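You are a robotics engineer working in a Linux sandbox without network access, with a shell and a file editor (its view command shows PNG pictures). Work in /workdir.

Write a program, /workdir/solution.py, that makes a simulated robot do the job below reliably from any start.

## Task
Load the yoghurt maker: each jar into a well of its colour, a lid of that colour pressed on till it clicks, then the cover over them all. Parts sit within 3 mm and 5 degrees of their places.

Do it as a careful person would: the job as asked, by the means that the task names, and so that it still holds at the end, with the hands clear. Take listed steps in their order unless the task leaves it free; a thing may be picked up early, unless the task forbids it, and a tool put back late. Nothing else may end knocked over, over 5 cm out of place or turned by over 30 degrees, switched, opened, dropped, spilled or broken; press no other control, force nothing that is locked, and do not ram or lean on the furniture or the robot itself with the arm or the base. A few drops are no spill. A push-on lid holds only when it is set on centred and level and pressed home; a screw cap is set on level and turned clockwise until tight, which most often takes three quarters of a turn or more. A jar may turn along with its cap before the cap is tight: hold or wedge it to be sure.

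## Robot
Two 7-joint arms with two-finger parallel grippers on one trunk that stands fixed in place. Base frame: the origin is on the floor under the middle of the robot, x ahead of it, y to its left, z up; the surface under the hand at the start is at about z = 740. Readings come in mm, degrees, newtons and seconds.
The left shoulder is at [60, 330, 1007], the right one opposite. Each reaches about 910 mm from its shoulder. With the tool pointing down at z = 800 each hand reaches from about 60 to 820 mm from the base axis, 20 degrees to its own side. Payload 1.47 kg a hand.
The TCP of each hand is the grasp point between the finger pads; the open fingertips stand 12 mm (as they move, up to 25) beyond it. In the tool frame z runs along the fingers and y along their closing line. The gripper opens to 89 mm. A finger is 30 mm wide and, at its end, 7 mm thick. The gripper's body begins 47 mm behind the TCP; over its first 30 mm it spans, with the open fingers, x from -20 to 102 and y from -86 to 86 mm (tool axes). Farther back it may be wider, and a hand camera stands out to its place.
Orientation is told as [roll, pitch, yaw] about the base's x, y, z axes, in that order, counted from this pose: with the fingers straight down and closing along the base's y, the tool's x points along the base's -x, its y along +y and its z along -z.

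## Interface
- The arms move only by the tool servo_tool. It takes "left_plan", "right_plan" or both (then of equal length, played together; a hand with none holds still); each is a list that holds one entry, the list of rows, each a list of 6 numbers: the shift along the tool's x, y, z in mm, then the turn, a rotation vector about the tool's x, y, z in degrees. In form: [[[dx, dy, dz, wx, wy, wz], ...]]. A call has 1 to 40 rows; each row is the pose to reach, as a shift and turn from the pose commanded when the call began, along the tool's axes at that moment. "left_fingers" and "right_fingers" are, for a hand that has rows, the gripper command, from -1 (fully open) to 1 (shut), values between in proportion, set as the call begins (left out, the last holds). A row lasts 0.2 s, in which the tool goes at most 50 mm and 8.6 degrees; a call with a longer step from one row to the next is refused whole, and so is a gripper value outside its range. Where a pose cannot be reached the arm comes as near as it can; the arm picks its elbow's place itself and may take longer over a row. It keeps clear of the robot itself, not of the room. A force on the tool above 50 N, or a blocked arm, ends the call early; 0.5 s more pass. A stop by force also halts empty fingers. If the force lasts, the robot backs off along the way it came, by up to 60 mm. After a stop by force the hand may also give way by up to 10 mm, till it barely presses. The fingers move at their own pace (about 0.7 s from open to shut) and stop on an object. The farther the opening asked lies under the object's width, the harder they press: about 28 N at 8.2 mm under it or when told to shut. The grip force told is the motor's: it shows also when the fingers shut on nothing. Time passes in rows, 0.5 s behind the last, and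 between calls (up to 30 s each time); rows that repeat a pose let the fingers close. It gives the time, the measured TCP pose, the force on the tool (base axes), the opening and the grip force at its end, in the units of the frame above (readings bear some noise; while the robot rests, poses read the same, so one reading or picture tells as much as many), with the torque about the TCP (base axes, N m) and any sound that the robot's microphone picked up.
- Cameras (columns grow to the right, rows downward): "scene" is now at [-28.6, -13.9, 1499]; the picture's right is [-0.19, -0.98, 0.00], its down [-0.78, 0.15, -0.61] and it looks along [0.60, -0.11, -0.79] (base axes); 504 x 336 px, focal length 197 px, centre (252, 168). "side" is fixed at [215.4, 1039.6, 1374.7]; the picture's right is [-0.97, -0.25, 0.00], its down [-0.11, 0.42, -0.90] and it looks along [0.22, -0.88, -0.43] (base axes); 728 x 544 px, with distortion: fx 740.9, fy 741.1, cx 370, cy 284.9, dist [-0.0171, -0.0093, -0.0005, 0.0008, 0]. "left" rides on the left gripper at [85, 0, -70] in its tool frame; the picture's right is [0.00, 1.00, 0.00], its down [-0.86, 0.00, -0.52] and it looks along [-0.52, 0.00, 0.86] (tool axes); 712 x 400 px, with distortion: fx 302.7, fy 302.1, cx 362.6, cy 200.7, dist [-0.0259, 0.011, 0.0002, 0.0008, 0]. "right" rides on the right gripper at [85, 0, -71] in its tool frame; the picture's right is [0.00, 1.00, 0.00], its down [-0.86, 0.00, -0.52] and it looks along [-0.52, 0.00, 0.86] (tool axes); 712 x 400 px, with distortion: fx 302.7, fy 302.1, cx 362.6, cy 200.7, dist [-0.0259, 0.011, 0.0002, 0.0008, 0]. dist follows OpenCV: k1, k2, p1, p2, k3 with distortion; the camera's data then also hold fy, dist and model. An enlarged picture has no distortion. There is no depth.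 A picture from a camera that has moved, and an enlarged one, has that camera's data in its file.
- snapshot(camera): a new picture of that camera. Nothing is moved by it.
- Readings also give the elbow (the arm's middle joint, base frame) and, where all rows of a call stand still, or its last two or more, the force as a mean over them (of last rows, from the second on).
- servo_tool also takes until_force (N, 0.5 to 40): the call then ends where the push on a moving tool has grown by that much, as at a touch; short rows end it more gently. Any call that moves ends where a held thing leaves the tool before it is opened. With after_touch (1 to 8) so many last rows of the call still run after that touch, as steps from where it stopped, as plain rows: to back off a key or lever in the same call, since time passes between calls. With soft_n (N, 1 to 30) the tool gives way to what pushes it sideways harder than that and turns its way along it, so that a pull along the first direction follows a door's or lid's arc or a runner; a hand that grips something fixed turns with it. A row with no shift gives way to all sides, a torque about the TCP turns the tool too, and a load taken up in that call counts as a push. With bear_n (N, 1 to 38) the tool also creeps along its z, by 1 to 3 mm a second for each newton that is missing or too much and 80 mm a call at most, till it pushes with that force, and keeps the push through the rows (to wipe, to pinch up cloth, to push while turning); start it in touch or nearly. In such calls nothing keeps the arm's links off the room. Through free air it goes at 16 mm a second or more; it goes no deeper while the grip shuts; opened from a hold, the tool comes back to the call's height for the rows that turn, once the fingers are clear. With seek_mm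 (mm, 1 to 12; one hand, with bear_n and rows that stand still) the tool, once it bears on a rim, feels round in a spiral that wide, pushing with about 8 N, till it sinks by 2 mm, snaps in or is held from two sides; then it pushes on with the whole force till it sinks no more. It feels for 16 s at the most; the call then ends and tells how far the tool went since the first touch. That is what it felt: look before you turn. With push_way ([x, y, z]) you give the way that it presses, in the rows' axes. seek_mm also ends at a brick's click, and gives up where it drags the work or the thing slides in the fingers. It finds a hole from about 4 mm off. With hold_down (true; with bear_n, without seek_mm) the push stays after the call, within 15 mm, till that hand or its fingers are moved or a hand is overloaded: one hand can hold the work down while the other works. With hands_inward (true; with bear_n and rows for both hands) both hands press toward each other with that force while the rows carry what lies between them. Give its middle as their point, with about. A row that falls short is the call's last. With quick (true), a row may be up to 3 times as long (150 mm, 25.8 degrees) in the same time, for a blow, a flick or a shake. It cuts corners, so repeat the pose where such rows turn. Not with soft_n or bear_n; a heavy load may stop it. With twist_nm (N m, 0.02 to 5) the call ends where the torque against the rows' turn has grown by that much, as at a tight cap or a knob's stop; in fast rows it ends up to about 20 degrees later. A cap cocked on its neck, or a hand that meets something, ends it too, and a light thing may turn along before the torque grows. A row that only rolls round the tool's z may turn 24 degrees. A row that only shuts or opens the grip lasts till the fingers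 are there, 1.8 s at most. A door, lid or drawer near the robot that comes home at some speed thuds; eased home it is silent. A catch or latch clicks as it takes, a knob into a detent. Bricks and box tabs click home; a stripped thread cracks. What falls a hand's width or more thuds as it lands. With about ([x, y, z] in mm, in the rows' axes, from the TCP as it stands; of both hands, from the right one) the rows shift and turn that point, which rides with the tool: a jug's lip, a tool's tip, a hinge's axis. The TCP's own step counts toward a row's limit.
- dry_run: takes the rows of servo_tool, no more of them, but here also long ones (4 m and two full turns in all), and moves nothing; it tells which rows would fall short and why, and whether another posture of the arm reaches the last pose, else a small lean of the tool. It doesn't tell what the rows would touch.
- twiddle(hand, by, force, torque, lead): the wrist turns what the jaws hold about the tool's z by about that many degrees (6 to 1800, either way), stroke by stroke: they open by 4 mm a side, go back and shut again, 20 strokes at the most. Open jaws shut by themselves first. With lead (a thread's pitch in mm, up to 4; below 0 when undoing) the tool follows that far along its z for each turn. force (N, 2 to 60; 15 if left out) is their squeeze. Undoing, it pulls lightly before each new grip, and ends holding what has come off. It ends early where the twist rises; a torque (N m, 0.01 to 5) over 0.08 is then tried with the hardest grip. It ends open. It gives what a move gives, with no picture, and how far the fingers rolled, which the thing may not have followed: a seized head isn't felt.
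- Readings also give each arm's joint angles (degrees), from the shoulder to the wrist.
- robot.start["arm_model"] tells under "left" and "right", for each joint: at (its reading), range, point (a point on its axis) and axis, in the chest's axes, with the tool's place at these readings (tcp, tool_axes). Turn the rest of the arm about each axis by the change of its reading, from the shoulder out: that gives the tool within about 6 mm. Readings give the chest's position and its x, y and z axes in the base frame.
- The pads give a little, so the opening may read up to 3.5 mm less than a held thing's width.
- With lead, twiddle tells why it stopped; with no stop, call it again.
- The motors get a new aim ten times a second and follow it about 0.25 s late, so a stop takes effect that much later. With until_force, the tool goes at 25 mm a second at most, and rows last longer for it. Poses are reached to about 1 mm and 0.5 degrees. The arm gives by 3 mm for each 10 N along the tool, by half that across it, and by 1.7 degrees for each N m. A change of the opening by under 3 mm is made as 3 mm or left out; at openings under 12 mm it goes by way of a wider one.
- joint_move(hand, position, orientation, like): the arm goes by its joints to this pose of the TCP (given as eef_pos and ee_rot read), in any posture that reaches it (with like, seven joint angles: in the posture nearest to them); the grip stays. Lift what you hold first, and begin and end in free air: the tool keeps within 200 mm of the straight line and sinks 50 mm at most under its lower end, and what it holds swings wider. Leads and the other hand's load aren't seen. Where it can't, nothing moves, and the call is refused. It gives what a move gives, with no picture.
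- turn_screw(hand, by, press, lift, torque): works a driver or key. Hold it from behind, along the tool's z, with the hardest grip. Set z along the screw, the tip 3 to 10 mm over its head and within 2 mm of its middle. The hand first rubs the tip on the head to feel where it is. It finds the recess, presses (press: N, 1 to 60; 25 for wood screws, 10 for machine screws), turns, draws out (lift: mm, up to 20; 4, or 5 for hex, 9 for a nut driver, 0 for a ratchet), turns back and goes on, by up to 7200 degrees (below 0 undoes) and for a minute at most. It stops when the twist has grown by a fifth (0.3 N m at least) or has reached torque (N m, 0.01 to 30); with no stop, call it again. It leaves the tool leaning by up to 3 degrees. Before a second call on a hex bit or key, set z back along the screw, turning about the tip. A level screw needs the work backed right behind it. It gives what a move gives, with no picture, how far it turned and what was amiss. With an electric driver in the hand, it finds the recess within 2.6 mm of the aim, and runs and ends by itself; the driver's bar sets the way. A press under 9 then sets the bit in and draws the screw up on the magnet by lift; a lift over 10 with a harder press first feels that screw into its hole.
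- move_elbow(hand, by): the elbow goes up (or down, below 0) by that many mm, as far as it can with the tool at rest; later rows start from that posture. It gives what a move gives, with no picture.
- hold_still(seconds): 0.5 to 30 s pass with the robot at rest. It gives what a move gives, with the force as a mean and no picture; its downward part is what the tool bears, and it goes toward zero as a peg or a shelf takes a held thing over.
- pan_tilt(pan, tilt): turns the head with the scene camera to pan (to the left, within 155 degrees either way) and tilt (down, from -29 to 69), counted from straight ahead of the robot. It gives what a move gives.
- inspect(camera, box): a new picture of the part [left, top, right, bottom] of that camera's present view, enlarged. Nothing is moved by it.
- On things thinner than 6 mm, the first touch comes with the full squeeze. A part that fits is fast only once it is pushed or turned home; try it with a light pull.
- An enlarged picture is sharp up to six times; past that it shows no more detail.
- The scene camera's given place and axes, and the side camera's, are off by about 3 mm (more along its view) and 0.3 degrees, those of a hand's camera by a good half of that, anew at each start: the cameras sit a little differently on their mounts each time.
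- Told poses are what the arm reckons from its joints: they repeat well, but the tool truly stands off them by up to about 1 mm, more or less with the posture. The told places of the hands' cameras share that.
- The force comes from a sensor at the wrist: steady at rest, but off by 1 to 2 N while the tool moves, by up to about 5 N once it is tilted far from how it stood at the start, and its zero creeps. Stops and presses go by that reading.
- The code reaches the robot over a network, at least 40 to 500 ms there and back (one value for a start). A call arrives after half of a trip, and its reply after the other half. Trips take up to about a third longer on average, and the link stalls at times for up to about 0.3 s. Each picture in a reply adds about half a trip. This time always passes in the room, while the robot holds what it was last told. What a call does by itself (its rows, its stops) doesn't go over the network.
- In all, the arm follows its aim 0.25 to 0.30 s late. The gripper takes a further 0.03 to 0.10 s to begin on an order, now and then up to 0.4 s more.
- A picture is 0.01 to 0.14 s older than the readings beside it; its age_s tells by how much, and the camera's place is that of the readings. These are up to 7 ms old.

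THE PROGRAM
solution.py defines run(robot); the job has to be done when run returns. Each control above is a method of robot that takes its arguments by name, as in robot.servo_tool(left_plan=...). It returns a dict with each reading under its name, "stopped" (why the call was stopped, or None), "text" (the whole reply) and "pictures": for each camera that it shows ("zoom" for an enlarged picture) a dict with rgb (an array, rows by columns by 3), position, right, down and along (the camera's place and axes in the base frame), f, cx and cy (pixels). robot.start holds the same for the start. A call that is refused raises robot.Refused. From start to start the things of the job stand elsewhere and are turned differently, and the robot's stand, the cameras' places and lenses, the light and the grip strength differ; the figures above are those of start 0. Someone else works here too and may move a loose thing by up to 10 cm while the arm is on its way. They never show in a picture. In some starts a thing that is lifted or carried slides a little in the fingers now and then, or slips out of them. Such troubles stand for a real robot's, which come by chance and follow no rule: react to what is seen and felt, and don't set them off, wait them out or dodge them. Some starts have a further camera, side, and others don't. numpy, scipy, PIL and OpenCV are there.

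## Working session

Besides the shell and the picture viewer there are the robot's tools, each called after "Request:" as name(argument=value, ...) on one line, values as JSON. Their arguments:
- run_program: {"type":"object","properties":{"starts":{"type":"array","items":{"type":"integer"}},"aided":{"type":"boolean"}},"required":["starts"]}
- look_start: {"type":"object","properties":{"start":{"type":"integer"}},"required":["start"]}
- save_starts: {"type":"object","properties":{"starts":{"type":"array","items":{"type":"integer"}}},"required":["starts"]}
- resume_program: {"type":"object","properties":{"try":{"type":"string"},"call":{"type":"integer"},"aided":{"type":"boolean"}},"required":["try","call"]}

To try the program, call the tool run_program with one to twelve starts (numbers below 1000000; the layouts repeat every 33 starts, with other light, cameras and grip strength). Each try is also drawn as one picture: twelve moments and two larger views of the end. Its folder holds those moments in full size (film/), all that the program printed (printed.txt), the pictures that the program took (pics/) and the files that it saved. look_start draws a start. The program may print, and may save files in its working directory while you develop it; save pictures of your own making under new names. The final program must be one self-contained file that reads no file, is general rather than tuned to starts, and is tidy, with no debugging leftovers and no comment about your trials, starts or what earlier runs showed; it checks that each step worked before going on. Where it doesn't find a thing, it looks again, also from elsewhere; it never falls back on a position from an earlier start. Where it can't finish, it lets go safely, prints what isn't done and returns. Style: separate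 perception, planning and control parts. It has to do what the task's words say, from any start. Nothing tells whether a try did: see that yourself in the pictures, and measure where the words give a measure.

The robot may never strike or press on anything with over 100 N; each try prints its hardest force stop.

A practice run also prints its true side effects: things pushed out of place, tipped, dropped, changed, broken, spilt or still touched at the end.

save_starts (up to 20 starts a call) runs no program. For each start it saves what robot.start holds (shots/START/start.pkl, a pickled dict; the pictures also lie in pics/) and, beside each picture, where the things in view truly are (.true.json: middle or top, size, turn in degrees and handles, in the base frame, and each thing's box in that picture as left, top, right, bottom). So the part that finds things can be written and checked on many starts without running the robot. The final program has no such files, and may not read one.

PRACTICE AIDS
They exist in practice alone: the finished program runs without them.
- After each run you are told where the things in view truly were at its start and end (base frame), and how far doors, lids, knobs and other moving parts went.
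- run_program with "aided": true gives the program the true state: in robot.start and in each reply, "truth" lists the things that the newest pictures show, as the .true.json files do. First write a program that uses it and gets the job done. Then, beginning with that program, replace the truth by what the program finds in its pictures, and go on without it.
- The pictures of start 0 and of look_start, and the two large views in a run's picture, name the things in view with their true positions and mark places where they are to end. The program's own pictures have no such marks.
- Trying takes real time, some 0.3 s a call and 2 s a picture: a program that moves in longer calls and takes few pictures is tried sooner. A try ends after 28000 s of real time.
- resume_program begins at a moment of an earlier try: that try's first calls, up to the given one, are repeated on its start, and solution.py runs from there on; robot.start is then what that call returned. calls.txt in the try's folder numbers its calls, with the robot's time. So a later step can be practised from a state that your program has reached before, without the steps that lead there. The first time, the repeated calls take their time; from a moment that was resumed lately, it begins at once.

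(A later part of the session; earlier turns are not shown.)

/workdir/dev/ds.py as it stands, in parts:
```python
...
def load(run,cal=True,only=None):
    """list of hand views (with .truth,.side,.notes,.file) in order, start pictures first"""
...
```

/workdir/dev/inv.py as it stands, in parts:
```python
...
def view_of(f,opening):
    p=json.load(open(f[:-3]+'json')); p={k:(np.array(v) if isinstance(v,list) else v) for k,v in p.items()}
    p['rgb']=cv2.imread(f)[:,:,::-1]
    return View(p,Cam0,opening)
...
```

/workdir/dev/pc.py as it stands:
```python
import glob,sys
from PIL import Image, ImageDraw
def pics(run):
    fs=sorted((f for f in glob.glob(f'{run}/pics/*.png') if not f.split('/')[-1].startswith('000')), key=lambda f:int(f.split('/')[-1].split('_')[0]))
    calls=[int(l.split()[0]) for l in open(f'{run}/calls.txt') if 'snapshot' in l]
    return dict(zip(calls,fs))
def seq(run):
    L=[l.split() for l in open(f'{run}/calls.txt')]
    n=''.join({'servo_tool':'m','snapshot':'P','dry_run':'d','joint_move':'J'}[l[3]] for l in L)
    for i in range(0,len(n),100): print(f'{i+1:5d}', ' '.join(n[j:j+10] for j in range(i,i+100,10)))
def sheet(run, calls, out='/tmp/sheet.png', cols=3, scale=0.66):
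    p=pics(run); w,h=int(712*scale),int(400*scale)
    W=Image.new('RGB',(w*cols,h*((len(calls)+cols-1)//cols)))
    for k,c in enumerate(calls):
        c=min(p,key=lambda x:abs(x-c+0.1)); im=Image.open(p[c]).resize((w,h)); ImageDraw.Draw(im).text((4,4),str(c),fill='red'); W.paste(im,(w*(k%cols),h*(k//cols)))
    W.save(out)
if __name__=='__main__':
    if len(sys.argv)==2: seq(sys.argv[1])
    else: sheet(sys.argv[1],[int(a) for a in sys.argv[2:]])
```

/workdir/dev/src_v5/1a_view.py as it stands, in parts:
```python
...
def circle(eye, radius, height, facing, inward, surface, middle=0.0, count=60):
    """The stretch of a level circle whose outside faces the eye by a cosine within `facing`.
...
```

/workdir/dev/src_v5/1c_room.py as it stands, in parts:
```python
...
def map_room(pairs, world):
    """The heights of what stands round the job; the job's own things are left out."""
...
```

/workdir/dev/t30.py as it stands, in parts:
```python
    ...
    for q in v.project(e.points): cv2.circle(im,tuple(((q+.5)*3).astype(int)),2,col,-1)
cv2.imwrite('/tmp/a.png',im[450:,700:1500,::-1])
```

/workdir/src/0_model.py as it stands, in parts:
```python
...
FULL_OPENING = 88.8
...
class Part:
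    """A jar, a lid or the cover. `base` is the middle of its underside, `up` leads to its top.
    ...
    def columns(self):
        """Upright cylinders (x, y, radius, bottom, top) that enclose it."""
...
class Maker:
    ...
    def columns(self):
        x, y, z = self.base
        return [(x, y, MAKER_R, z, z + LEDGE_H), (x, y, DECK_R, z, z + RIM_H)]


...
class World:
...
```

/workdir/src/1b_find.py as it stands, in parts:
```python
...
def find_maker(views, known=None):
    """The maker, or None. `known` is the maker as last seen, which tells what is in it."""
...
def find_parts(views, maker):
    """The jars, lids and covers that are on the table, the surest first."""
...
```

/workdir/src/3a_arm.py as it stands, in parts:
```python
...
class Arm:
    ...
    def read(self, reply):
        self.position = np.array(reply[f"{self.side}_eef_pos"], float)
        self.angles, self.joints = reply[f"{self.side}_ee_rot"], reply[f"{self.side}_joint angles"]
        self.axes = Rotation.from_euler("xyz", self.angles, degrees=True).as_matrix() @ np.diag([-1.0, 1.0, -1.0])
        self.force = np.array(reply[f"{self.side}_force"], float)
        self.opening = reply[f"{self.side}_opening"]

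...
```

Request:
run_program(starts=[46,73,55,60], aided=true)

```text
start 46: the program ran to its end; ended at 788 s after 450 calls; force stops 8, the hardest at 50 N; side effects: none; picture: runs/031_start46/film.png
truly, at the start (base frame, mm): yoghurt maker middle [730.0, -90.0, 765.0], turned -90.0 degrees; blueberry yoghurt jar middle [728.0, 89.0, 772.0], turned 99.0 degrees; maple yoghurt jar middle [768.0, 178.0, 772.0], turned -125.0 degrees; strawberry yoghurt jar middle [742.0, 315.0, 772.0], turned -38.0 degrees; maple yoghurt jar middle [613.0, 84.0, 772.0], turned 44.0 degrees; blueberry yoghurt jar middle [820.0, 260.0, 772.0], turned -90.0 degrees; strawberry yoghurt jar middle [661.0, 268.0, 772.0], turned 0.0 degrees; maple yoghurt jar middle [670.0, 172.0, 772.0], turned -115.0 degrees; yoghurt maker cover middle [817.0, -372.0, 796.0], turned -85.0 degrees; blue jar lid middle [565.0, -13.0, 747.0], turned -1.0 degrees; yellow jar lid middle [631.0, -401.0, 747.0], turned 104.0 degrees; red jar lid middle [565.0, -87.0, 747.0], turned -3.0 degrees; yellow jar lid middle [562.0, 165.0, 747.0], turned 0.0 degrees; blue jar lid middle [611.0, -266.0, 747.0], turned 144.0 degrees; red jar lid middle [506.0, 245.0, 747.0], turned -159.0 degrees; yellow jar lid middle [549.0, -177.0, 747.0], turned -12.0 degrees
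truly, at the end (base frame, mm): yoghurt maker middle [730.0, -90.0, 765.0], turned -90.0 degrees; blueberry yoghurt jar middle [797.0, -58.0, 810.0], turned 88.0 degrees; maple yoghurt jar middle [683.0, -148.0, 810.0], turned -150.0 degrees; strawberry yoghurt jar middle [742.0, 315.0, 772.0], turned -38.0 degrees; maple yoghurt jar middle [684.0, -30.0, 810.0], turned 40.0 degrees; blueberry yoghurt jar middle [656.0, -90.0, 810.0], turned -115.0 degrees; strawberry yoghurt jar middle [747.0, -17.0, 810.0], turned -21.0 degrees; maple yoghurt jar middle [798.0, -123.0, 810.0], turned -99.0 degrees; yoghurt maker cover middle [817.0, -372.0, 796.0], turned -85.0 degrees; blue jar lid middle [565.0, -12.0, 747.0], turned -53.0 degrees; yellow jar lid middle [631.0, -401.0, 747.0], turned 104.0 degrees; red jar lid middle [565.0, -87.0, 747.0], turned -3.0 degrees; yellow jar lid middle [562.0, 165.0, 747.0], turned 0.0 degrees; blue jar lid middle [611.0, -266.0, 747.0], turned 144.0 degrees; red jar lid middle [506.0, 245.0, 747.0], turned -159.0 degrees; yellow jar lid middle [549.0, -177.0, 747.0], turned -12.0 degrees
Setback: the left arm was stopped: stopped in row 17 (left hand): the force on the tool passed its limit at 50 N (the readings are from after the stop); the commanded pose is now the measured one
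Setback: the left arm was stopped: stopped in row 13 (left hand): the force on the tool passed its limit at 50 N (the readings are from after the stop); the commanded pose is now the measured one
Setback: the left arm was stopped: stopped in row 13 (left hand): the force on the tool passed its limit at 50 N (the readings are from after the stop); the commanded pose is now the measured one
Setback: the left arm was stopped: stopped in row 13 (left hand): the force on the tool passed its limit at 50 N (the readings are from after the stop); the commanded pose is now the measured one
Setback: the left arm was stopped: stopped in row 13 (left hand): the force on the tool passed its limit at 50 N (the readings are from after the stop); the commanded pose is now the measured one
Setback: the left arm was stopped: stopped in row 13 (left hand): the force on the tool passed its limit at 50 N (the readings are from after the stop); the commanded pose is now the measured one
Setback: the left arm was stopped: stopped in row 13 (left hand): the force on the tool passed its limit at 50 N (the readings are from after the stop); the commanded pose is now the measured one
turn left blue lid [564. -12. 741.] -109 call 394
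Setback: the blue lid lies the other way up
Setback: the left arm was stopped: stopped in row 13 (left hand): the force on the tool passed its limit at 50 N (the readings are from after the stop); the commanded pose is now the measured one
Not done: the red jar of well 5 is not in place
Not done: the blue lid of well 0 is not in place
Not done: the red lid of well 1 is not in place
Not done: the yellow lid of well 2 is not in place
Not done: the blue lid of well 3 is not in place
Not done: the yellow lid of well 4 is not in place
Not done: the red lid of well 5 is not in place
Not done: the yellow lid of well 6 is not in place
Not done: the cover is not in place

start 73: the program ran to its end; ended at 875 s after 436 calls; force stops 1, the hardest at 59 N; side effects: none; picture: runs/031_start73/film.png
truly, at the start (base frame, mm): yoghurt maker middle [685.0, -208.0, 765.0], turned -89.0 degrees; blueberry yoghurt jar middle [682.0, 124.0, 772.0], turned -178.0 degrees; maple yoghurt jar middle [770.0, -10.0, 772.0], turned -90.0 degrees; strawberry yoghurt jar middle [500.0, 72.0, 772.0], turned 147.0 degrees; maple yoghurt jar middle [614.0, -37.0, 772.0], turned 100.0 degrees; blueberry yoghurt jar middle [769.0, 195.0, 772.0], turned -30.0 degrees; strawberry yoghurt jar middle [758.0, 96.0, 772.0], turned -85.0 degrees; maple yoghurt jar middle [543.0, 192.0, 772.0], turned 144.0 degrees; yoghurt maker cover middle [690.0, -466.0, 796.0], turned -90.0 degrees; blue jar lid middle [507.0, -131.0, 747.0], turned 53.0 degrees; yellow jar lid middle [523.0, -386.0, 747.0], turned -14.0 degrees; red jar lid middle [692.0, -23.0, 747.0], turned 170.0 degrees; yellow jar lid middle [591.0, 74.0, 747.0], turned -36.0 degrees; blue jar lid middle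 [516.0, -542.0, 747.0], turned 163.0 degrees; red jar lid middle [498.0, -34.0, 747.0], turned 2.0 degrees; yellow jar lid middle [515.0, -234.0, 747.0], turned 8.0 degrees
truly, at the end (base frame, mm): yoghurt maker middle [685.0, -208.0, 765.0], turned -89.0 degrees; blueberry yoghurt jar middle [752.0, -174.0, 810.0], turned 158.0 degrees; maple yoghurt jar middle [639.0, -266.0, 810.0], turned -98.0 degrees; strawberry yoghurt jar middle [704.0, -280.0, 810.0], turned 107.0 degrees; maple yoghurt jar middle [638.0, -149.0, 810.0], turned 104.0 degrees; blueberry yoghurt jar middle [610.0, -208.0, 810.0], turned -114.0 degrees; strawberry yoghurt jar middle [700.0, -134.0, 810.0], turned -74.0 degrees; maple yoghurt jar middle [754.0, -239.0, 810.0], turned 155.0 degrees; yoghurt maker cover middle [690.0, -466.0, 796.0], turned -90.0 degrees; blue jar lid middle [507.0, -131.0, 747.0], turned 53.0 degrees; yellow jar lid middle [638.0, -149.0, 839.0], turned -14.0 degrees; red jar lid middle [692.0, -23.0, 747.0], turned 170.0 degrees; yellow jar lid middle [591.0, 74.0, 747.0], turned -36.0 degrees; blue jar lid middle [516.0, -542.0, 747.0], turned 163.0 degrees; red jar lid middle [498.0, -34.0, 747.0], turned 2.0 degrees; yellow jar lid middle [515.0, -234.0, 747.0], turned 8.0 degrees
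Setback: the red jar slipped out of the fingers
Setback: the red jar slipped out of the fingers
Setback: the left arm was stopped: stopped in row 14 (left hand): the force on the tool passed its limit at 59 N (the readings are from after the stop); the commanded pose is now the measured one
turn left yellow lid [557.   9. 740.] 27 call 325
Setback: the yellow lid lies the other way up
turn left yellow lid [554.   8. 739.] 27 call 385
seated yellow lid

start 55: the program ran to its end; ended at 596 s after 337 calls; force stops 0; side effects: none; picture: runs/031_start55/film.png
truly, at the start (base frame, mm): yoghurt maker middle [580.0, -190.0, 765.0], turned -90.0 degrees; blueberry yoghurt jar middle [584.0, 107.0, 772.0], turned -90.0 degrees; maple yoghurt jar middle [680.0, -20.0, 772.0], turned -85.0 degrees; strawberry yoghurt jar middle [499.0, 180.0, 772.0], turned 152.0 degrees; maple yoghurt jar middle [581.0, -14.0, 772.0], turned 88.0 degrees; blueberry yoghurt jar middle [681.0, 187.0, 772.0], turned 19.0 degrees; strawberry yoghurt jar middle [680.0, 67.0, 772.0], turned -26.0 degrees; maple yoghurt jar middle [502.0, 39.0, 772.0], turned -107.0 degrees; yoghurt maker cover middle [653.0, -513.0, 796.0], turned -169.0 degrees; blue jar lid middle [399.0, 176.0, 747.0], turned -131.0 degrees; yellow jar lid middle [411.0, -371.0, 747.0], turned 155.0 degrees; red jar lid middle [401.0, -144.0, 747.0], turned -29.0 degrees; yellow jar lid middle [408.0, 75.0, 747.0], turned -17.0 degrees; blue jar lid middle [451.0, -514.0, 747.0], turned 28.0 degrees; red jar lid middle [357.0, -29.0, 747.0], turned 34.0 degrees; yellow jar lid middle [413.0, -264.0, 747.0], turned 9.0 degrees
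truly, at the end (base frame, mm): yoghurt maker middle [580.0, -190.0, 765.0], turned -90.0 degrees; blueberry yoghurt jar middle [505.0, -191.0, 810.0], turned -117.0 degrees; maple yoghurt jar middle [649.0, -222.0, 810.0], turned -91.0 degrees; strawberry yoghurt jar middle [598.0, -263.0, 810.0], turned 105.0 degrees; maple yoghurt jar middle [534.0, -248.0, 810.0], turned 67.0 degrees; blueberry yoghurt jar middle [648.0, -158.0, 810.0], turned -83.0 degrees; strawberry yoghurt jar middle [597.0, -118.0, 810.0], turned -43.0 degrees; maple yoghurt jar middle [534.0, -131.0, 810.0], turned -119.0 degrees; yoghurt maker cover middle [653.0, -513.0, 796.0], turned -169.0 degrees; blue jar lid middle [399.0, 176.0, 747.0], turned -131.0 degrees; yellow jar lid middle [534.0, -248.0, 839.0], turned 124.0 degrees; red jar lid middle [401.0, -144.0, 747.0], turned -29.0 degrees; yellow jar lid middle [408.0, 75.0, 747.0], turned -17.0 degrees; blue jar lid middle [451.0, -514.0, 747.0], turned 28.0 degrees; red jar lid middle [357.0, -29.0, 747.0], turned 34.0 degrees; yellow jar lid middle [413.0, -264.0, 747.0], turned 9.0 degrees
turn left yellow lid [515.  77. 740.] -64 call 224
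Setback: the yellow lid lies the other way up
turn left yellow lid [513.  76. 741.] -64 call 284
seated yellow lid

start 60: the program ran to its end; ended at 641 s after 519 calls; force stops 0; side effects: none; picture: runs/031_start60/film.png
truly, at the start (base frame, mm): yoghurt maker middle [633.0, -35.0, 765.0], turned -92.0 degrees; blueberry yoghurt jar middle [636.0, 221.0, 772.0], turned -117.0 degrees; maple yoghurt jar middle [443.0, 247.0, 772.0], turned 105.0 degrees; strawberry yoghurt jar middle [612.0, 303.0, 772.0], turned 11.0 degrees; maple yoghurt jar middle [545.0, 135.0, 772.0], turned -109.0 degrees; blueberry yoghurt jar middle [744.0, 311.0, 772.0], turned -80.0 degrees; strawberry yoghurt jar middle [732.0, 139.0, 772.0], turned -48.0 degrees; maple yoghurt jar middle [554.0, 219.0, 772.0], turned -101.0 degrees; yoghurt maker cover middle [676.0, -309.0, 796.0], turned -88.0 degrees; blue jar lid middle [531.0, 321.0, 747.0], turned 101.0 degrees; yellow jar lid middle [437.0, -242.0, 747.0], turned 1.0 degrees; red jar lid middle [431.0, -23.0, 747.0], turned 13.0 degrees; yellow jar lid middle [451.0, 140.0, 747.0], turned 124.0 degrees; blue jar lid middle [481.0, -335.0, 747.0], turned 82.0 degrees; red jar lid middle [639.0, 135.0, 747.0], turned -94.0 degrees; yellow jar lid middle [450.0, -141.0, 747.0], turned -93.0 degrees
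truly, at the end (base frame, mm): yoghurt maker middle [633.0, -35.0, 765.0], turned -92.0 degrees; blueberry yoghurt jar middle [559.0, -33.0, 810.0], turned -142.0 degrees; maple yoghurt jar middle [700.0, -69.0, 810.0], turned 106.0 degrees; strawberry yoghurt jar middle [652.0, 37.0, 810.0], turned -12.0 degrees; maple yoghurt jar middle [588.0, 25.0, 810.0], turned -119.0 degrees; blueberry yoghurt jar middle [702.0, -4.0, 810.0], turned -146.0 degrees; strawberry yoghurt jar middle [648.0, -109.0, 810.0], turned -73.0 degrees; maple yoghurt jar middle [585.0, -93.0, 810.0], turned -127.0 degrees; yoghurt maker cover middle [676.0, -309.0, 796.0], turned -88.0 degrees; blue jar lid middle [531.0, 321.0, 747.0], turned 101.0 degrees; yellow jar lid middle [437.0, -242.0, 747.0], turned 1.0 degrees; red jar lid middle [431.0, -23.0, 747.0], turned 13.0 degrees; yellow jar lid middle [451.0, 140.0, 747.0], turned 124.0 degrees; blue jar lid middle [519.0, 224.0, 747.0], turned 115.0 degrees; red jar lid middle [639.0, 135.0, 747.0], turned -94.0 degrees; yellow jar lid middle [450.0, -141.0, 747.0], turned -93.0 degrees
Setback: the red jar is no longer where it was
turn left blue lid [520. 217. 741.] -49 call 251
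Setback: the blue lid lies the other way up
turn left blue lid [519. 220. 742.] -54 call 311
Setback: the left arm fell short of its goal
Setback: there is no place to set the blue lid down
Setback: there is no place to set the blue lid down
Setback: there is no place to set the blue lid down
Setback: there is no place to set the blue lid down
Setback: there is no place to set the blue lid down
Setback: there is no place to set the blue lid down
Not done: the blue lid of well 0 is not in place
Not done: the red lid of well 1 is not in place
Not done: the yellow lid of well 2 is not in place
Not done: the blue lid of well 3 is not in place
Not done: the yellow lid of well 4 is not in place
Not done: the red lid of well 5 is not in place
Not done: the yellow lid of well 6 is not in place
Not done: the cover is not in place
```

```bash
cd /workdir && cat > dev/show.py <<'E'
import pickle,sys,numpy as np
def show(run,idx,match=None):
    L=pickle.load(open(run+'/log.pkl','rb'))
    for i in idx:
        n,kw,r=L[i]
        if n in('servo_tool','joint_move'):
            s=kw.get('hand') or ('left' if 'left_plan' in kw else 'right')
            t=[(x['centre'],x.get('tilt')) for x in r.get('truth',[]) if match and match in x['name']]
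            print(i,n[0],s[0],len(kw.get(s+'_plan',[[]])[0]),r[s+'_eef_pos'],r[s+'_ee_rot'],r[s+'_opening'],'F',r[s+'_force'],'elb',r[s+'_elbow'],'J',np.round(r[s+'_joint angles']).astype(int).tolist(),(r.get('stopped') or '')[:70],t or '')
        else: print(i,n,r['text'][:110].replace('\n',' ') if n=='dry_run' else '')
    return L
if __name__=='__main__': show(sys.argv[1],range(int(sys.argv[2]),int(sys.argv[3])),*sys.argv[4:])
E
python3 - <<'E'
import pickle
for s in (46,73):
    L=pickle.load(open(f'/workdir/runs/031_start{s}/log.pkl','rb'))
    print([i for i,l in enumerate(L) if 'limit' in (l[2].get('stopped') or '')])
E
```

```text
[102, 200, 231, 262, 293, 324, 357, 447]
[175]
```

```bash
cd /workdir && python3 dev/show.py runs/031_start46 92 106;  python3 dev/show.py runs/031_start46 192 204; echo; python3 dev/show.py runs/031_start73 166 180; python3 -c "
import pickle
L=pickle.load(open('runs/031_start46/log.pkl','rb')); print(L[102][2]['text'])"
```

```text
92 s l 25 [652.3, -87.8, 830.2] [0.2, 20.2, 144.9] 51.1 F [-0.5, 0.5, 0.2] elb [263.0, 191.1, 1175.1] J [34, 46, 2, 80, -2, 34, 1] stopped in row 23 (left hand): the force on the tool changed by as muc 
93 snapshot 
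94 s l 4 [651.9, -86.8, 830.0] [-0.3, 19.9, 144.7] 60.4 F [0.2, 0.1, -0.5] elb [262.1, 191.0, 1175.1] J [34, 45, 1, 81, -2, 34, 1]  
95 s l 6 [651.8, -86.7, 842.3] [-0.3, 19.9, 144.7] 60.4 F [0.1, 0.0, -0.6] elb [260.0, 192.0, 1179.1] J [34, 44, 1, 80, -2, 35, 1]  
96 s l 4 [651.7, -87.5, 880.3] [-0.3, 19.9, 144.7] 60.4 F [0.0, 0.4, -0.4] elb [252.1, 196.9, 1191.0] J [34, 42, 1, 79, -2, 40, 1]  
97 snapshot 
98 dry_run every row is in reach
99 dry_run every row is in reach
100 dry_run every row is in reach
101 s l 3 [651.4, -87.2, 889.0] [0.2, 20.1, 144.9] 60.4 F [0.2, 0.0, -0.5] elb [251.1, 200.1, 1195.0] J [34, 41, 2, 79, -1, 41, 1]  
102 s l 17 [740.0, 310.5, 857.3] [-0.2, 21.2, 178.5] 65.2 F [0.0, -0.9, -0.1] elb [267.1, 308.1, 1220.0] J [8, 34, -7, 96, 7, 29, -4] stopped in row 17 (left hand): the force on the tool passed its limit  
103 s l 17 [360.2, 420.9, 1078.0] [0.0, 0.0, 179.9] 65.6 F [0.3, 0.2, -0.3] elb [-57.0, 342.0, 1281.0] J [0, -33, -12, 128, -7, 85, -10]  
104 s l 10 [620.0, 300.2, 1075.9] [0.2, 40.0, -179.9] 88.4 F [0.1, 0.1, -0.5] elb [63.9, 331.0, 1305.0] J [5, -9, -2, 127, -6, 23, 8]  
105 snapshot 
192 s r 4 [794.2, -126.8, 831.0] [0.2, 24.7, -124.0] 60.0 F [0.1, -0.2, 0.1] elb [336.1, -314.0, 1118.0] J [-1, 59, 22, 61, -2, 45, -47]  
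193 s r 6 [794.4, -127.0, 842.9] [0.2, 24.7, -124.1] 60.0 F [0.3, -0.4, -0.2] elb [334.1, -314.0, 1122.0] J [-1, 58, 22, 60, -1, 46, -46]  
194 s r 4 [794.2, -126.4, 881.2] [0.2, 24.7, -124.0] 60.0 F [0.1, -0.5, -0.2] elb [328.9, -313.1, 1133.0] J [-1, 55, 22, 58, -1, 51, -46]  
195 snapshot 
196 s r 19 [359.3, -420.3, 1075.7] [-0.3, -0.1, 179.9] 60.0 F [0.6, -0.3, 0.1] elb [-41.0, -281.1, 1282.9] J [-24, -32, 5, 128, 3, 84, -20]  
197 dry_run every row is in reach
198 dry_run every row is in reach
199 dry_run every row is in reach
200 s l 14 [721.0, 318.5, 854.9] [0.3, 0.3, 178.4] 65.2 F [0.0, 0.5, -0.1] elb [301.9, 313.0, 1180.0] J [6, 44, -7, 72, 6, 64, -4] stopped in row 13 (left hand): the force on the tool passed its limit  
201 s l 16 [361.1, 421.5, 1080.8] [0.2, -0.5, 179.9] 64.8 F [-0.2, 0.3, -0.2] elb [-53.1, 341.0, 1282.0] J [0, -32, -12, 127, -6, 85, -10]  
202 s l 4 [361.4, 421.4, 1080.8] [0.2, -0.5, 179.9] 64.8 F [0.0, 0.4, -0.5] elb [-53.1, 341.0, 1282.0] J [0, -32, -12, 127, -6, 85, -10]  
203 s l 4 [360.3, 420.2, 1077.3] [-0.3, 0.0, 179.9] 64.8 F [0.2, 0.3, -0.5] elb [-56.8, 340.9, 1280.0] J [0, -33, -12, 128, -7, 84, -10]  

166 snapshot 
167 s r 4 [634.5, -266.2, 830.5] [-0.5, 25.3, -173.4] 60.8 F [-0.1, 0.4, 0.8] elb [209.9, -319.9, 1264.1] J [2, 20, 4, 126, -2, 8, 1]  
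168 s r 6 [634.5, -266.2, 842.7] [-0.5, 25.3, -173.4] 60.8 F [0.1, 0.3, 0.8] elb [202.9, -321.0, 1268.0] J [2, 19, 4, 126, -2, 10, 1]  
169 s r 4 [635.2, -266.7, 880.8] [-0.5, 25.3, -173.4] 60.8 F [0.1, 0.2, 0.9] elb [180.9, -322.2, 1279.1] J [2, 14, 4, 125, -1, 16, 0]  
170 snapshot 
171 s r 15 [360.0, -418.6, 1078.3] [0.1, -0.3, 179.7] 60.8 F [-0.4, 0.3, 0.0] elb [-50.9, -319.9, 1282.9] J [-8, -32, -6, 128, -3, 84, -12]  
172 dry_run every row is in reach
173 dry_run every row is in reach
174 dry_run every row is in reach
175 s l 15 [713.1, 216.6, 863.0] [-2.0, 26.7, -143.1] 76.8 F [-1.5, -0.8, -0.2] elb [264.1, 286.1, 1219.1] J [11, 34, 6, 92, -38, 44, 78] stopped in row 14 (left hand): the force on the tool passed its limit  
176 s l 17 [361.5, 425.7, 1077.7] [0.3, 0.0, 179.4] 76.8 F [0.4, 0.1, 0.1] elb [-48.0, 314.9, 1284.0] J [-11, -32, -5, 128, -2, 84, -15]  
177 s l 4 [361.7, 425.7, 1077.6] [0.3, -0.1, 179.4] 76.8 F [0.2, -0.3, 0.3] elb [-48.0, 314.9, 1284.0] J [-11, -32, -5, 128, -2, 84, -15]  
178 s l 4 [360.1, 419.8, 1076.7] [-0.2, 0.1, 180.0] 76.8 F [-0.1, 0.1, -0.2] elb [-51.1, 312.9, 1281.7] J [-11, -32, -4, 128, -2, 84, -14]  
179 s l 10 [620.5, 299.9, 1075.4] [0.1, 40.0, -179.7] 88.8 F [0.3, 0.3, 0.0] elb [65.0, 322.0, 1304.9] J [-6, -9, 9, 127, -2, 23, 6]  
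time_s: 185.2
left_eef_pos: [740.0, 310.5, 857.3]
left_ee_rot: [-0.2, 21.2, 178.5]
left_force: [0.0, -0.9, -0.1]
left_mean force: [-13.39, -5.37, 17.17]
left_moment: [-0.09, 0.02, -0.08]
left_opening: 65.2
left_grip_force: 0.0
left_joint angles: [7.9, 34.3, -7.1, 95.8, 6.9, 29.0, -4.1]
left_elbow: [267.1, 308.1, 1220.0]
right_eef_pos: [358.2, -419.2, 1077.4]
right_ee_rot: [0.4, 0.2, -179.9]
right_force: [0.5, 0.3, -0.1]
right_mean force: [-0.43, -0.21, 0.02]
right_moment: [-0.03, 0.07, 0.01]
right_opening: 60.0
right_grip_force: 0.0
right_joint angles: [-0.2, -33.8, -11.7, 128.6, -6.8, 84.3, -9.4]
right_elbow: [-59.9, -340.0, 1279.1]
left joints allow a turn about the tool's z of: [210.0, -210.0]
chest position: [0.3, 0.4, 1007.1]
chest axes: [[1.0, 0.0, -0.0002], [0.0, 1.0, -0.0002], [0.0002, 0.0002, 1.0]]
head pan, tilt: [-4.8, 44.3]
stops so far: 1, the hardest at 50 N
stopped in row 17 (left hand): the force on the tool passed its limit at 50 N (the readings are from after the stop); the commanded pose is now the measured one
```

View /workdir/runs/031_start46/film.png

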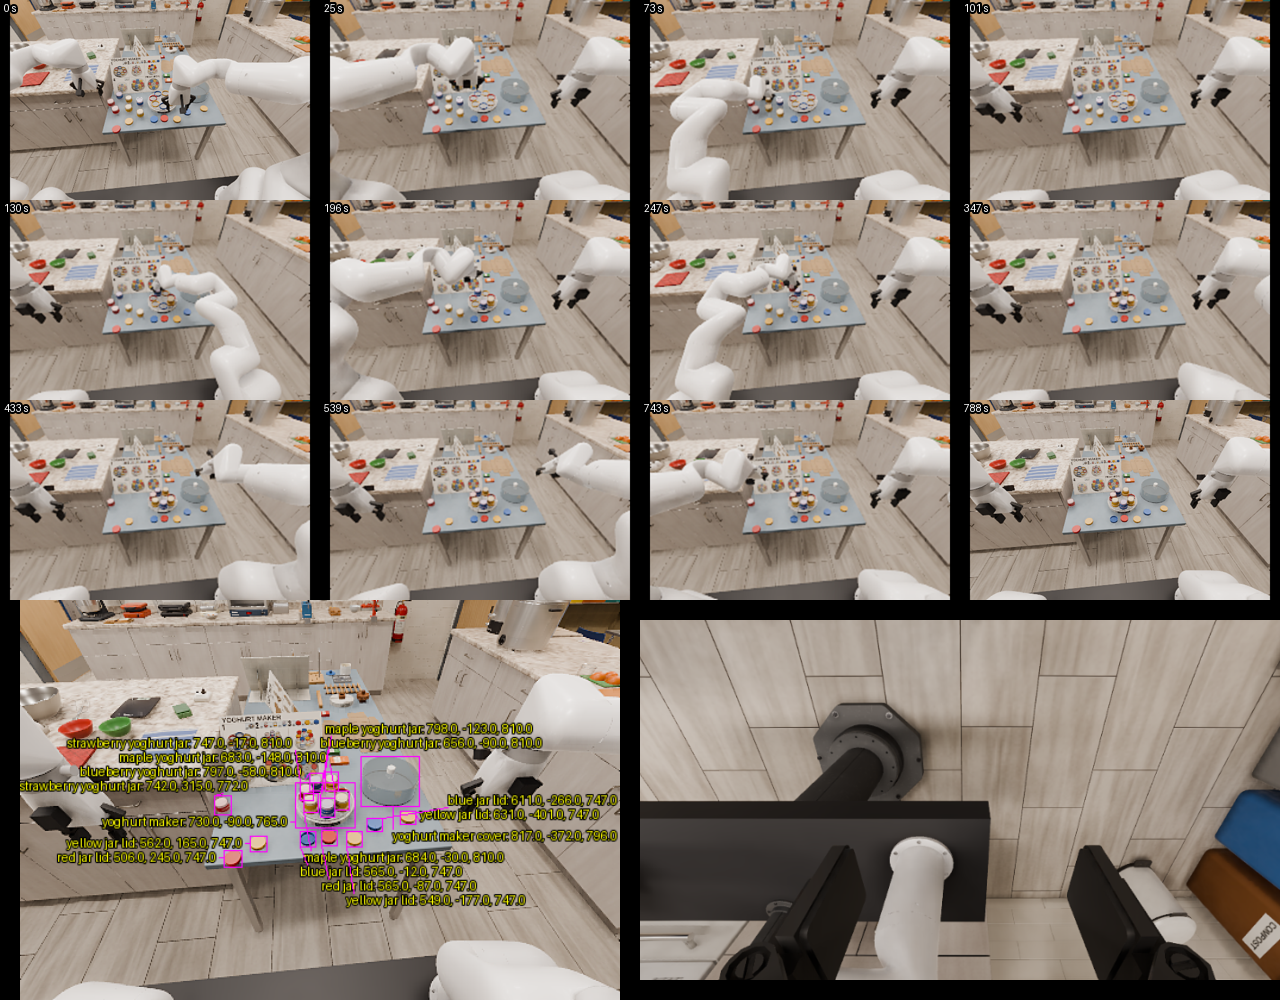

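```bash
cd /workdir && cat src/1c_room.py; sed -n 30,60p dev/ds.py; python3 dev/pc.py runs/031_start46 8 10 12 14 16 18; grep -l map_room dev/*.py
```

```text
# ---- The room: heights from pairs of views ----

ROOM_CORNER, ROOM_CELL, ROOM_SHAPE = (200.0, -800.0), 5.0, (200, 290)


def stereo_points(first, second):
    """Points on the textured surfaces that both views show."""
    if (second.eye - first.eye) @ first.axes[0] < 0:
        first, second = second, first
    baseline = np.linalg.norm(second.eye - first.eye)
    right = (second.eye - first.eye) / baseline
    down = unit(np.cross(first.axes[2], right))
    focal, most = 180.0, 16 * int(baseline / 16)          # so nothing nearer than 180 mm is found
    rows, columns = np.mgrid[-120:120, -215 - most:215]
    rays = (columns[..., None] * right + rows[..., None] * down) / focal + np.cross(right, down)
    images, masks = [], []
    for view in (first, second):
        pixels = view.project(view.eye + 500 * rays)
        grey = cv2.GaussianBlur(view.rgb.mean(axis=2), (0, 0), 0.8)
        images.append(remap(grey * 150 / np.median(grey), pixels))
        masks.append(remap(view.clear, pixels) > 0.99)
    matcher = cv2.StereoSGBM_create(0, most, 5, P1=200, P2=1600, disp12MaxDiff=1, uniquenessRatio=12,
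                                    speckleWindowSize=120, speckleRange=2, mode=cv2.STEREO_SGBM_MODE_HH)
    disparity = matcher.compute(*(np.clip(0.8 * image, 0, 255).astype(np.uint8) for image in images)) / 16
    there = np.dstack([columns - columns.min() - disparity, rows - rows.min()])
    slopes = [cv2.Sobel(image, -1, 1, 0) / 8 for image in (images[0], remap(images[1], there))]
    energy, other, shared = (cv2.blur(a * b, (9, 9)) for a, b in (slopes[:1] * 2, slopes[1:] * 2, slopes))
    good = (disparity > 4) & masks[0] & (remap(np.float32(masks[1]), there) > 0.99)
    good &= (energy > 1.0) & (shared > 0.7 * np.sqrt(abs(energy * other)))
    good = cv2.morphologyEx(np.uint8(good), cv2.MORPH_OPEN, np.ones((3, 3))) > 0
    return first.eye + rays[good] * (focal * baseline / disparity[good])[:, None]


def map_room(pairs, world):
    """The heights of what stands round the job; the job's own things are left out."""
    points = np.vstack([stereo_points(*pair) for pair in pairs])
    points = points[points[:, 2] > world.table_z + 22]
    points = points[column_gaps(points, world.columns()).min(axis=1) > 18]
    cells = np.round((points[:, :2] - ROOM_CORNER) / ROOM_CELL).astype(int)
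    inside = ((cells >= 0) & (cells < ROOM_SHAPE)).all(axis=1)
    heights = np.zeros(ROOM_SHAPE)
    np.maximum.at(heights, tuple(cells[inside].T), points[inside, 2])
    heights = ndimage.grey_opening(ndimage.grey_closing(heights, 2), 3)
    patches, _ = ndimage.label(heights > 0)
    heights[np.bincount(patches.ravel())[patches] < 80] = 0         # specks are mismatches
    heights = np.maximum.accumulate(ndimage.grey_closing(heights, 9), axis=0)   # hidden counts as filled
    for x, y, *_ in world.columns():
        i, j = np.round(((x, y) - np.array(ROOM_CORNER)) / ROOM_CELL).astype(int)
        heights[max(i - 4, 0):i + 5, max(j - 4, 0):j + 5] = 0
    return Room(ROOM_CORNER, ROOM_CELL, heights, world.table_z)
        v=View(pic,cams[side],o); v.side,v.file,v.truth,v.notes,v.pic,v.camera=side,f,truth,notes,pic,cams[side]; out.append(v)
    return out
def truth0(run):
    from g4 import truth
    n=int(run.split('start')[1])%33; os.chdir('dev'); T=truth(n); os.chdir('..'); return T
def draw(v,E,box=None,sc=2,ok=None,im=None):
    l,t,r,b=box or (0,0,712,400)
    if im is None: im=cv2.resize(v.rgb[t:b,l:r,::-1].astype(np.uint8),None,fx=sc,fy=sc,interpolation=cv2.INTER_CUBIC)
    for e in E:
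        P=e.points if hasattr(e,'points') else e
        for u in (v.project(P)+.5-[l,t])*sc-.5: cv2.circle(im,(int(round(u[0])),int(round(u[1]))),1,(0,255,0),-1)
    return im
sys.path.insert(0,'/workdir/dev')
def tpart(t):
    k,c=kind_of(t); ce=np.array(t['centre'],float); h={'jar':32,'lid':7.3,'cover':56}[k]
    return Part(k,c,ce-[0,0,h])
def num(v): return int(v.file.split('/')[-1].split('_')[0])
def tmaker(v,m0):
    m=[t for t in v.truth if kind_of(t)[0]=='maker']
    if not m: return None
    base=np.array(m[0]['centre'],float); base[2]=740
    mk=Maker(base,m0.yaw,m0.colours)
    for t in v.truth:
        k,c=kind_of(t)
        if k in('jar','lid','cover'):
            p=tpart(t)
            for s in mk.seats[k]:
                if np.linalg.norm(mk.place(s)-p.base)<4: s.filled=True
    return mk
_cache={}
def loaded(run):
dev/solution_final_v1.py
dev/solution_v2_dev.py
dev/t5.py
```

View /tmp/sheet.png

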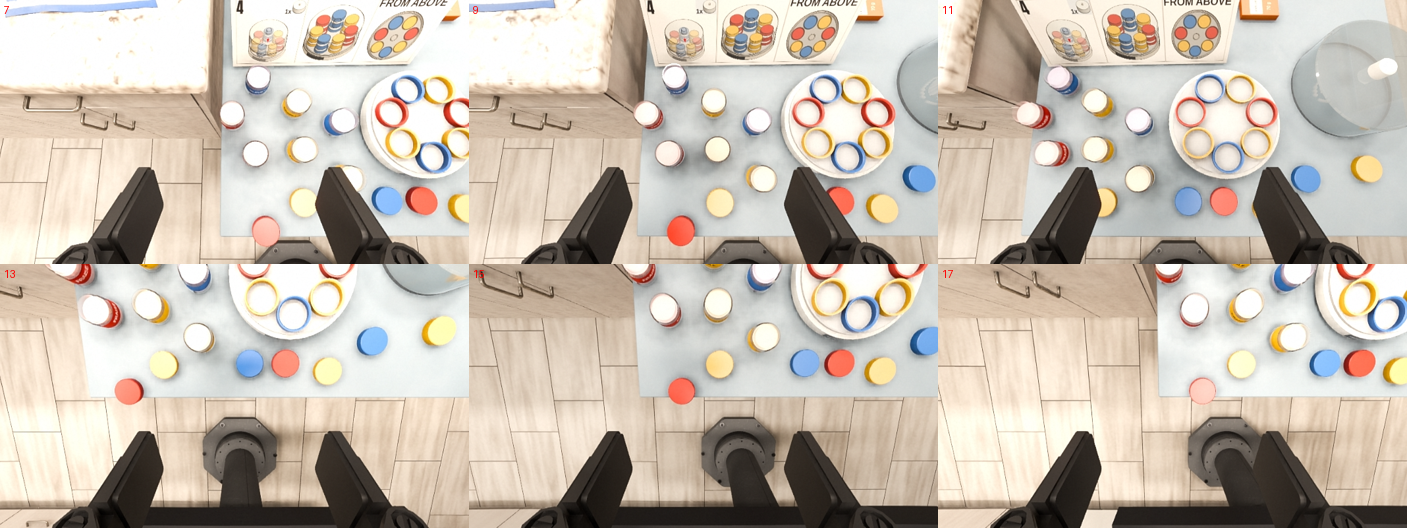

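```bash
cd /workdir && cat > dev/room.py <<'E'
import sys
sys.path.insert(0,'/workdir/dev')
from inv import *
def survey_views(run):
    p=pics(run); fs=[p[k] for k in sorted(p)][:11]
    V=[view_of(f,FULL_OPENING) for f in fs]
    pairs=[(V[i],V[i+1]) for i in (0,1,3,4,6,7,9)]
    return V,pairs
def world_of(run,V):
    f=f'/tmp/world_{run.split("/")[-1]}.pkl'
    if os.path.exists(f):
        b,y,c,L=pickle.load(open(f,'rb')); return World(Maker(b,y,c),[Part(*l) for l in L])
    m=find_maker(V); w=World(m,find_parts(V,m))
    pickle.dump((m.base,m.yaw,m.colours,[(p.kind,p.colour,p.base) for p in w.loose]),open(f,'wb')); return w
def heights_of(room):
    return room.origin[2]+room.cell*(room.distance==0).sum(axis=2)
def picture(room,w,pts=None):
    h=heights_of(room); im=cv2.applyColorMap(np.clip((h-740)/300*255,0,255).astype(np.uint8),cv2.COLORMAP_JET); im[h<=740]=40
    im=cv2.resize(im,None,fx=2,fy=2,interpolation=cv2.INTER_NEAREST)
    for x,y,r,*_ in w.columns(): cv2.circle(im,(int((y+800)/2.5),int((x-200)/2.5)),int(r/2.5),(255,255,255),1)
    return np.ascontiguousarray(im[::-1,::-1][30:330,:400])
if __name__=='__main__':
    ims=[]
    for run in sys.argv[1:]:
        V,pairs=survey_views(run); w=world_of(run,V); room=map_room(pairs,w); im=picture(room,w)
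        cv2.putText(im,run[5:],(5,290),0,0.5,(255,255,255)); ims.append(im)
    while len(ims)%4: ims.append(0*ims[0])
    cv2.imwrite('/tmp/a.png',np.vstack([np.hstack(ims[i:i+4]) for i in range(0,len(ims),4)]))
E
time python3 dev/room.py runs/029_start46 runs/030_start46 runs/031_start46 runs/031_start73 runs/029_start73 runs/025_start79 runs/031_start60 runs/031_start55
```

```text
real	1m0.698s
user	0m58.337s
sys	0m2.631s
```

View /tmp/a.png

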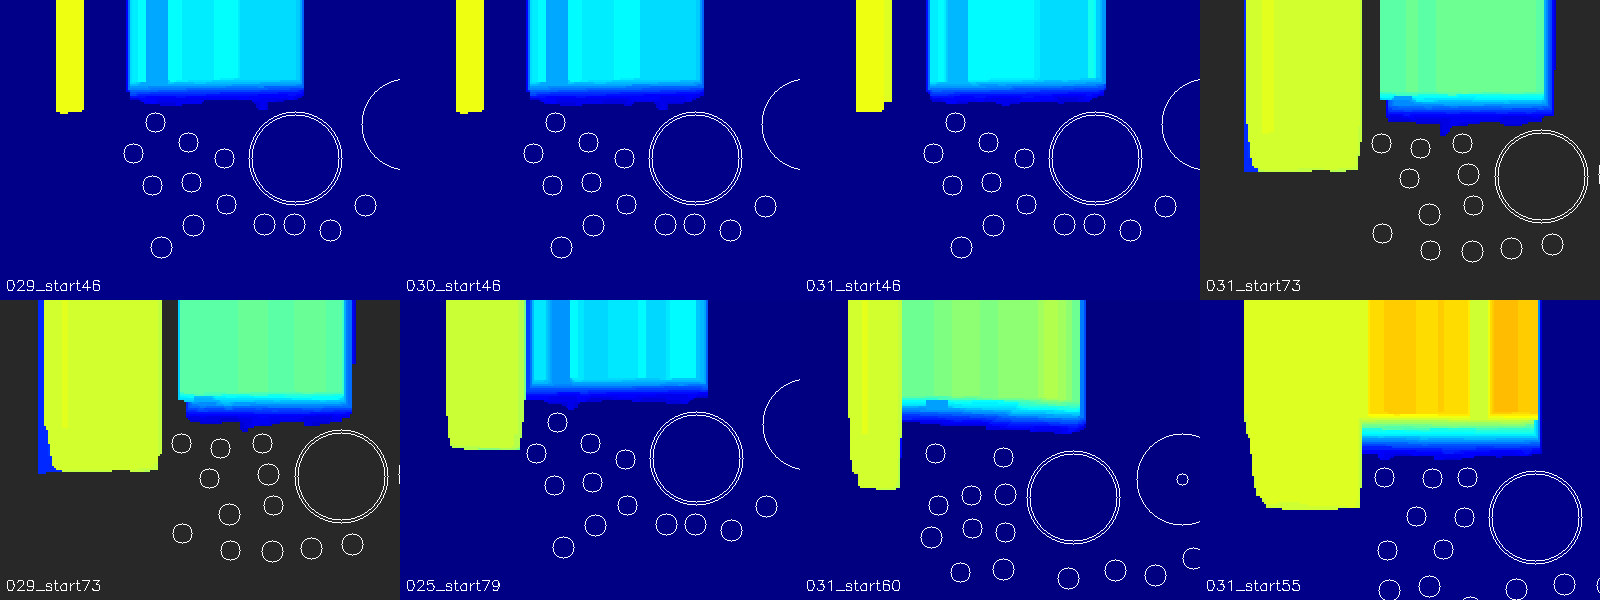

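```bash
cd /workdir && cat > dev/t33.py <<'E'
import sys
sys.path.insert(0,'/workdir/dev')
from room import *
import inspect,textwrap
src=open('src/1c_room.py').read()
src=src[src.index('def stereo_points'):src.index('def map_room')].replace('def stereo_points','def dbg').replace('    return first.eye','    return locals()\n    return first.eye')
exec(src)
rows=[]
for run,k in (('runs/031_start46',0),('runs/025_start79',0),('runs/031_start46',1)):
    V,pairs=survey_views(run); d=dbg(*pairs[k])
    z=(d['first'].eye+d['rays']*(180*d['baseline']/np.maximum(d['disparity'],1))[...,None])[...,2]
    col=cv2.applyColorMap(np.clip((z-700)/300*255,0,255).astype(np.uint8),cv2.COLORMAP_JET); col[d['disparity']<=4]=0
    g=col.copy(); g[~d['good']]=0
    ims=[cv2.cvtColor(np.clip(.8*i,0,255).astype(np.uint8),cv2.COLOR_GRAY2BGR) for i in d['images']]
    m=d['most']; rows.append(np.hstack([x[:,m:] for x in (*ims,col,g)]))
cv2.imwrite('/tmp/a.png',np.vstack(rows))
E
python3 dev/t33.py
```

```text
(no output)
```

View /tmp/a.png

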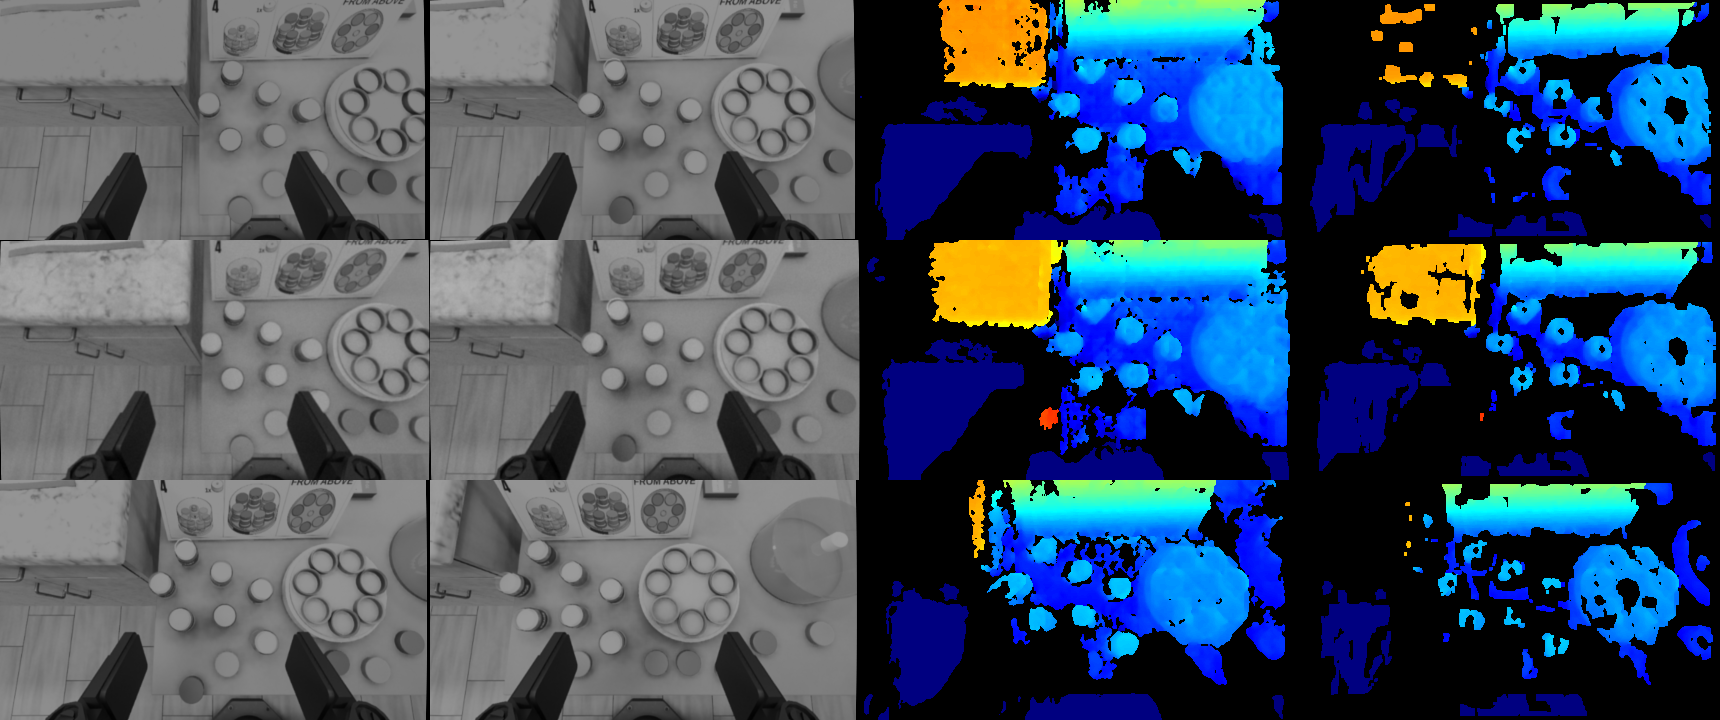

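```bash
cd /workdir && cat > dev/cache_worlds.py <<'E'
import sys
sys.path.insert(0,'/workdir/dev')
from room import *
cv2.setNumThreads(1)
seen={}
for run in sorted(glob.glob('runs/01[79]_*')+glob.glob('runs/02*')+glob.glob('runs/03*')): seen[run.split('start')[1]]=run
RUNS=sorted(seen.values(),key=lambda r:(int(r.split('start')[1])%33,r))
if __name__=='__main__':
  for run in RUNS[int(sys.argv[1])::2]:
    try:
        V,pairs=survey_views(run)
        if abs(V[0].tool_position-(620,300,1075)).max()>8 or abs(V[10].tool_position-(520,-430,1075)).max()>8: print('other',run); continue
        world_of(run,V)
    except Exception as e: print(run,repr(e))
E
export OMP_NUM_THREADS=1; (timeout 570 python3 dev/cache_worlds.py 0 & timeout 570 python3 dev/cache_worlds.py 1; wait); ls /tmp/world_* | wc -l
```

```text
runs/022_start39 IndexError('list index out of range')
runs/021_start49 IndexError('list index out of range')
runs/023_start50 IndexError('list index out of range')
60bash:  9854 Killed                     timeout 570 python3 dev/cache_worlds.py 1
```

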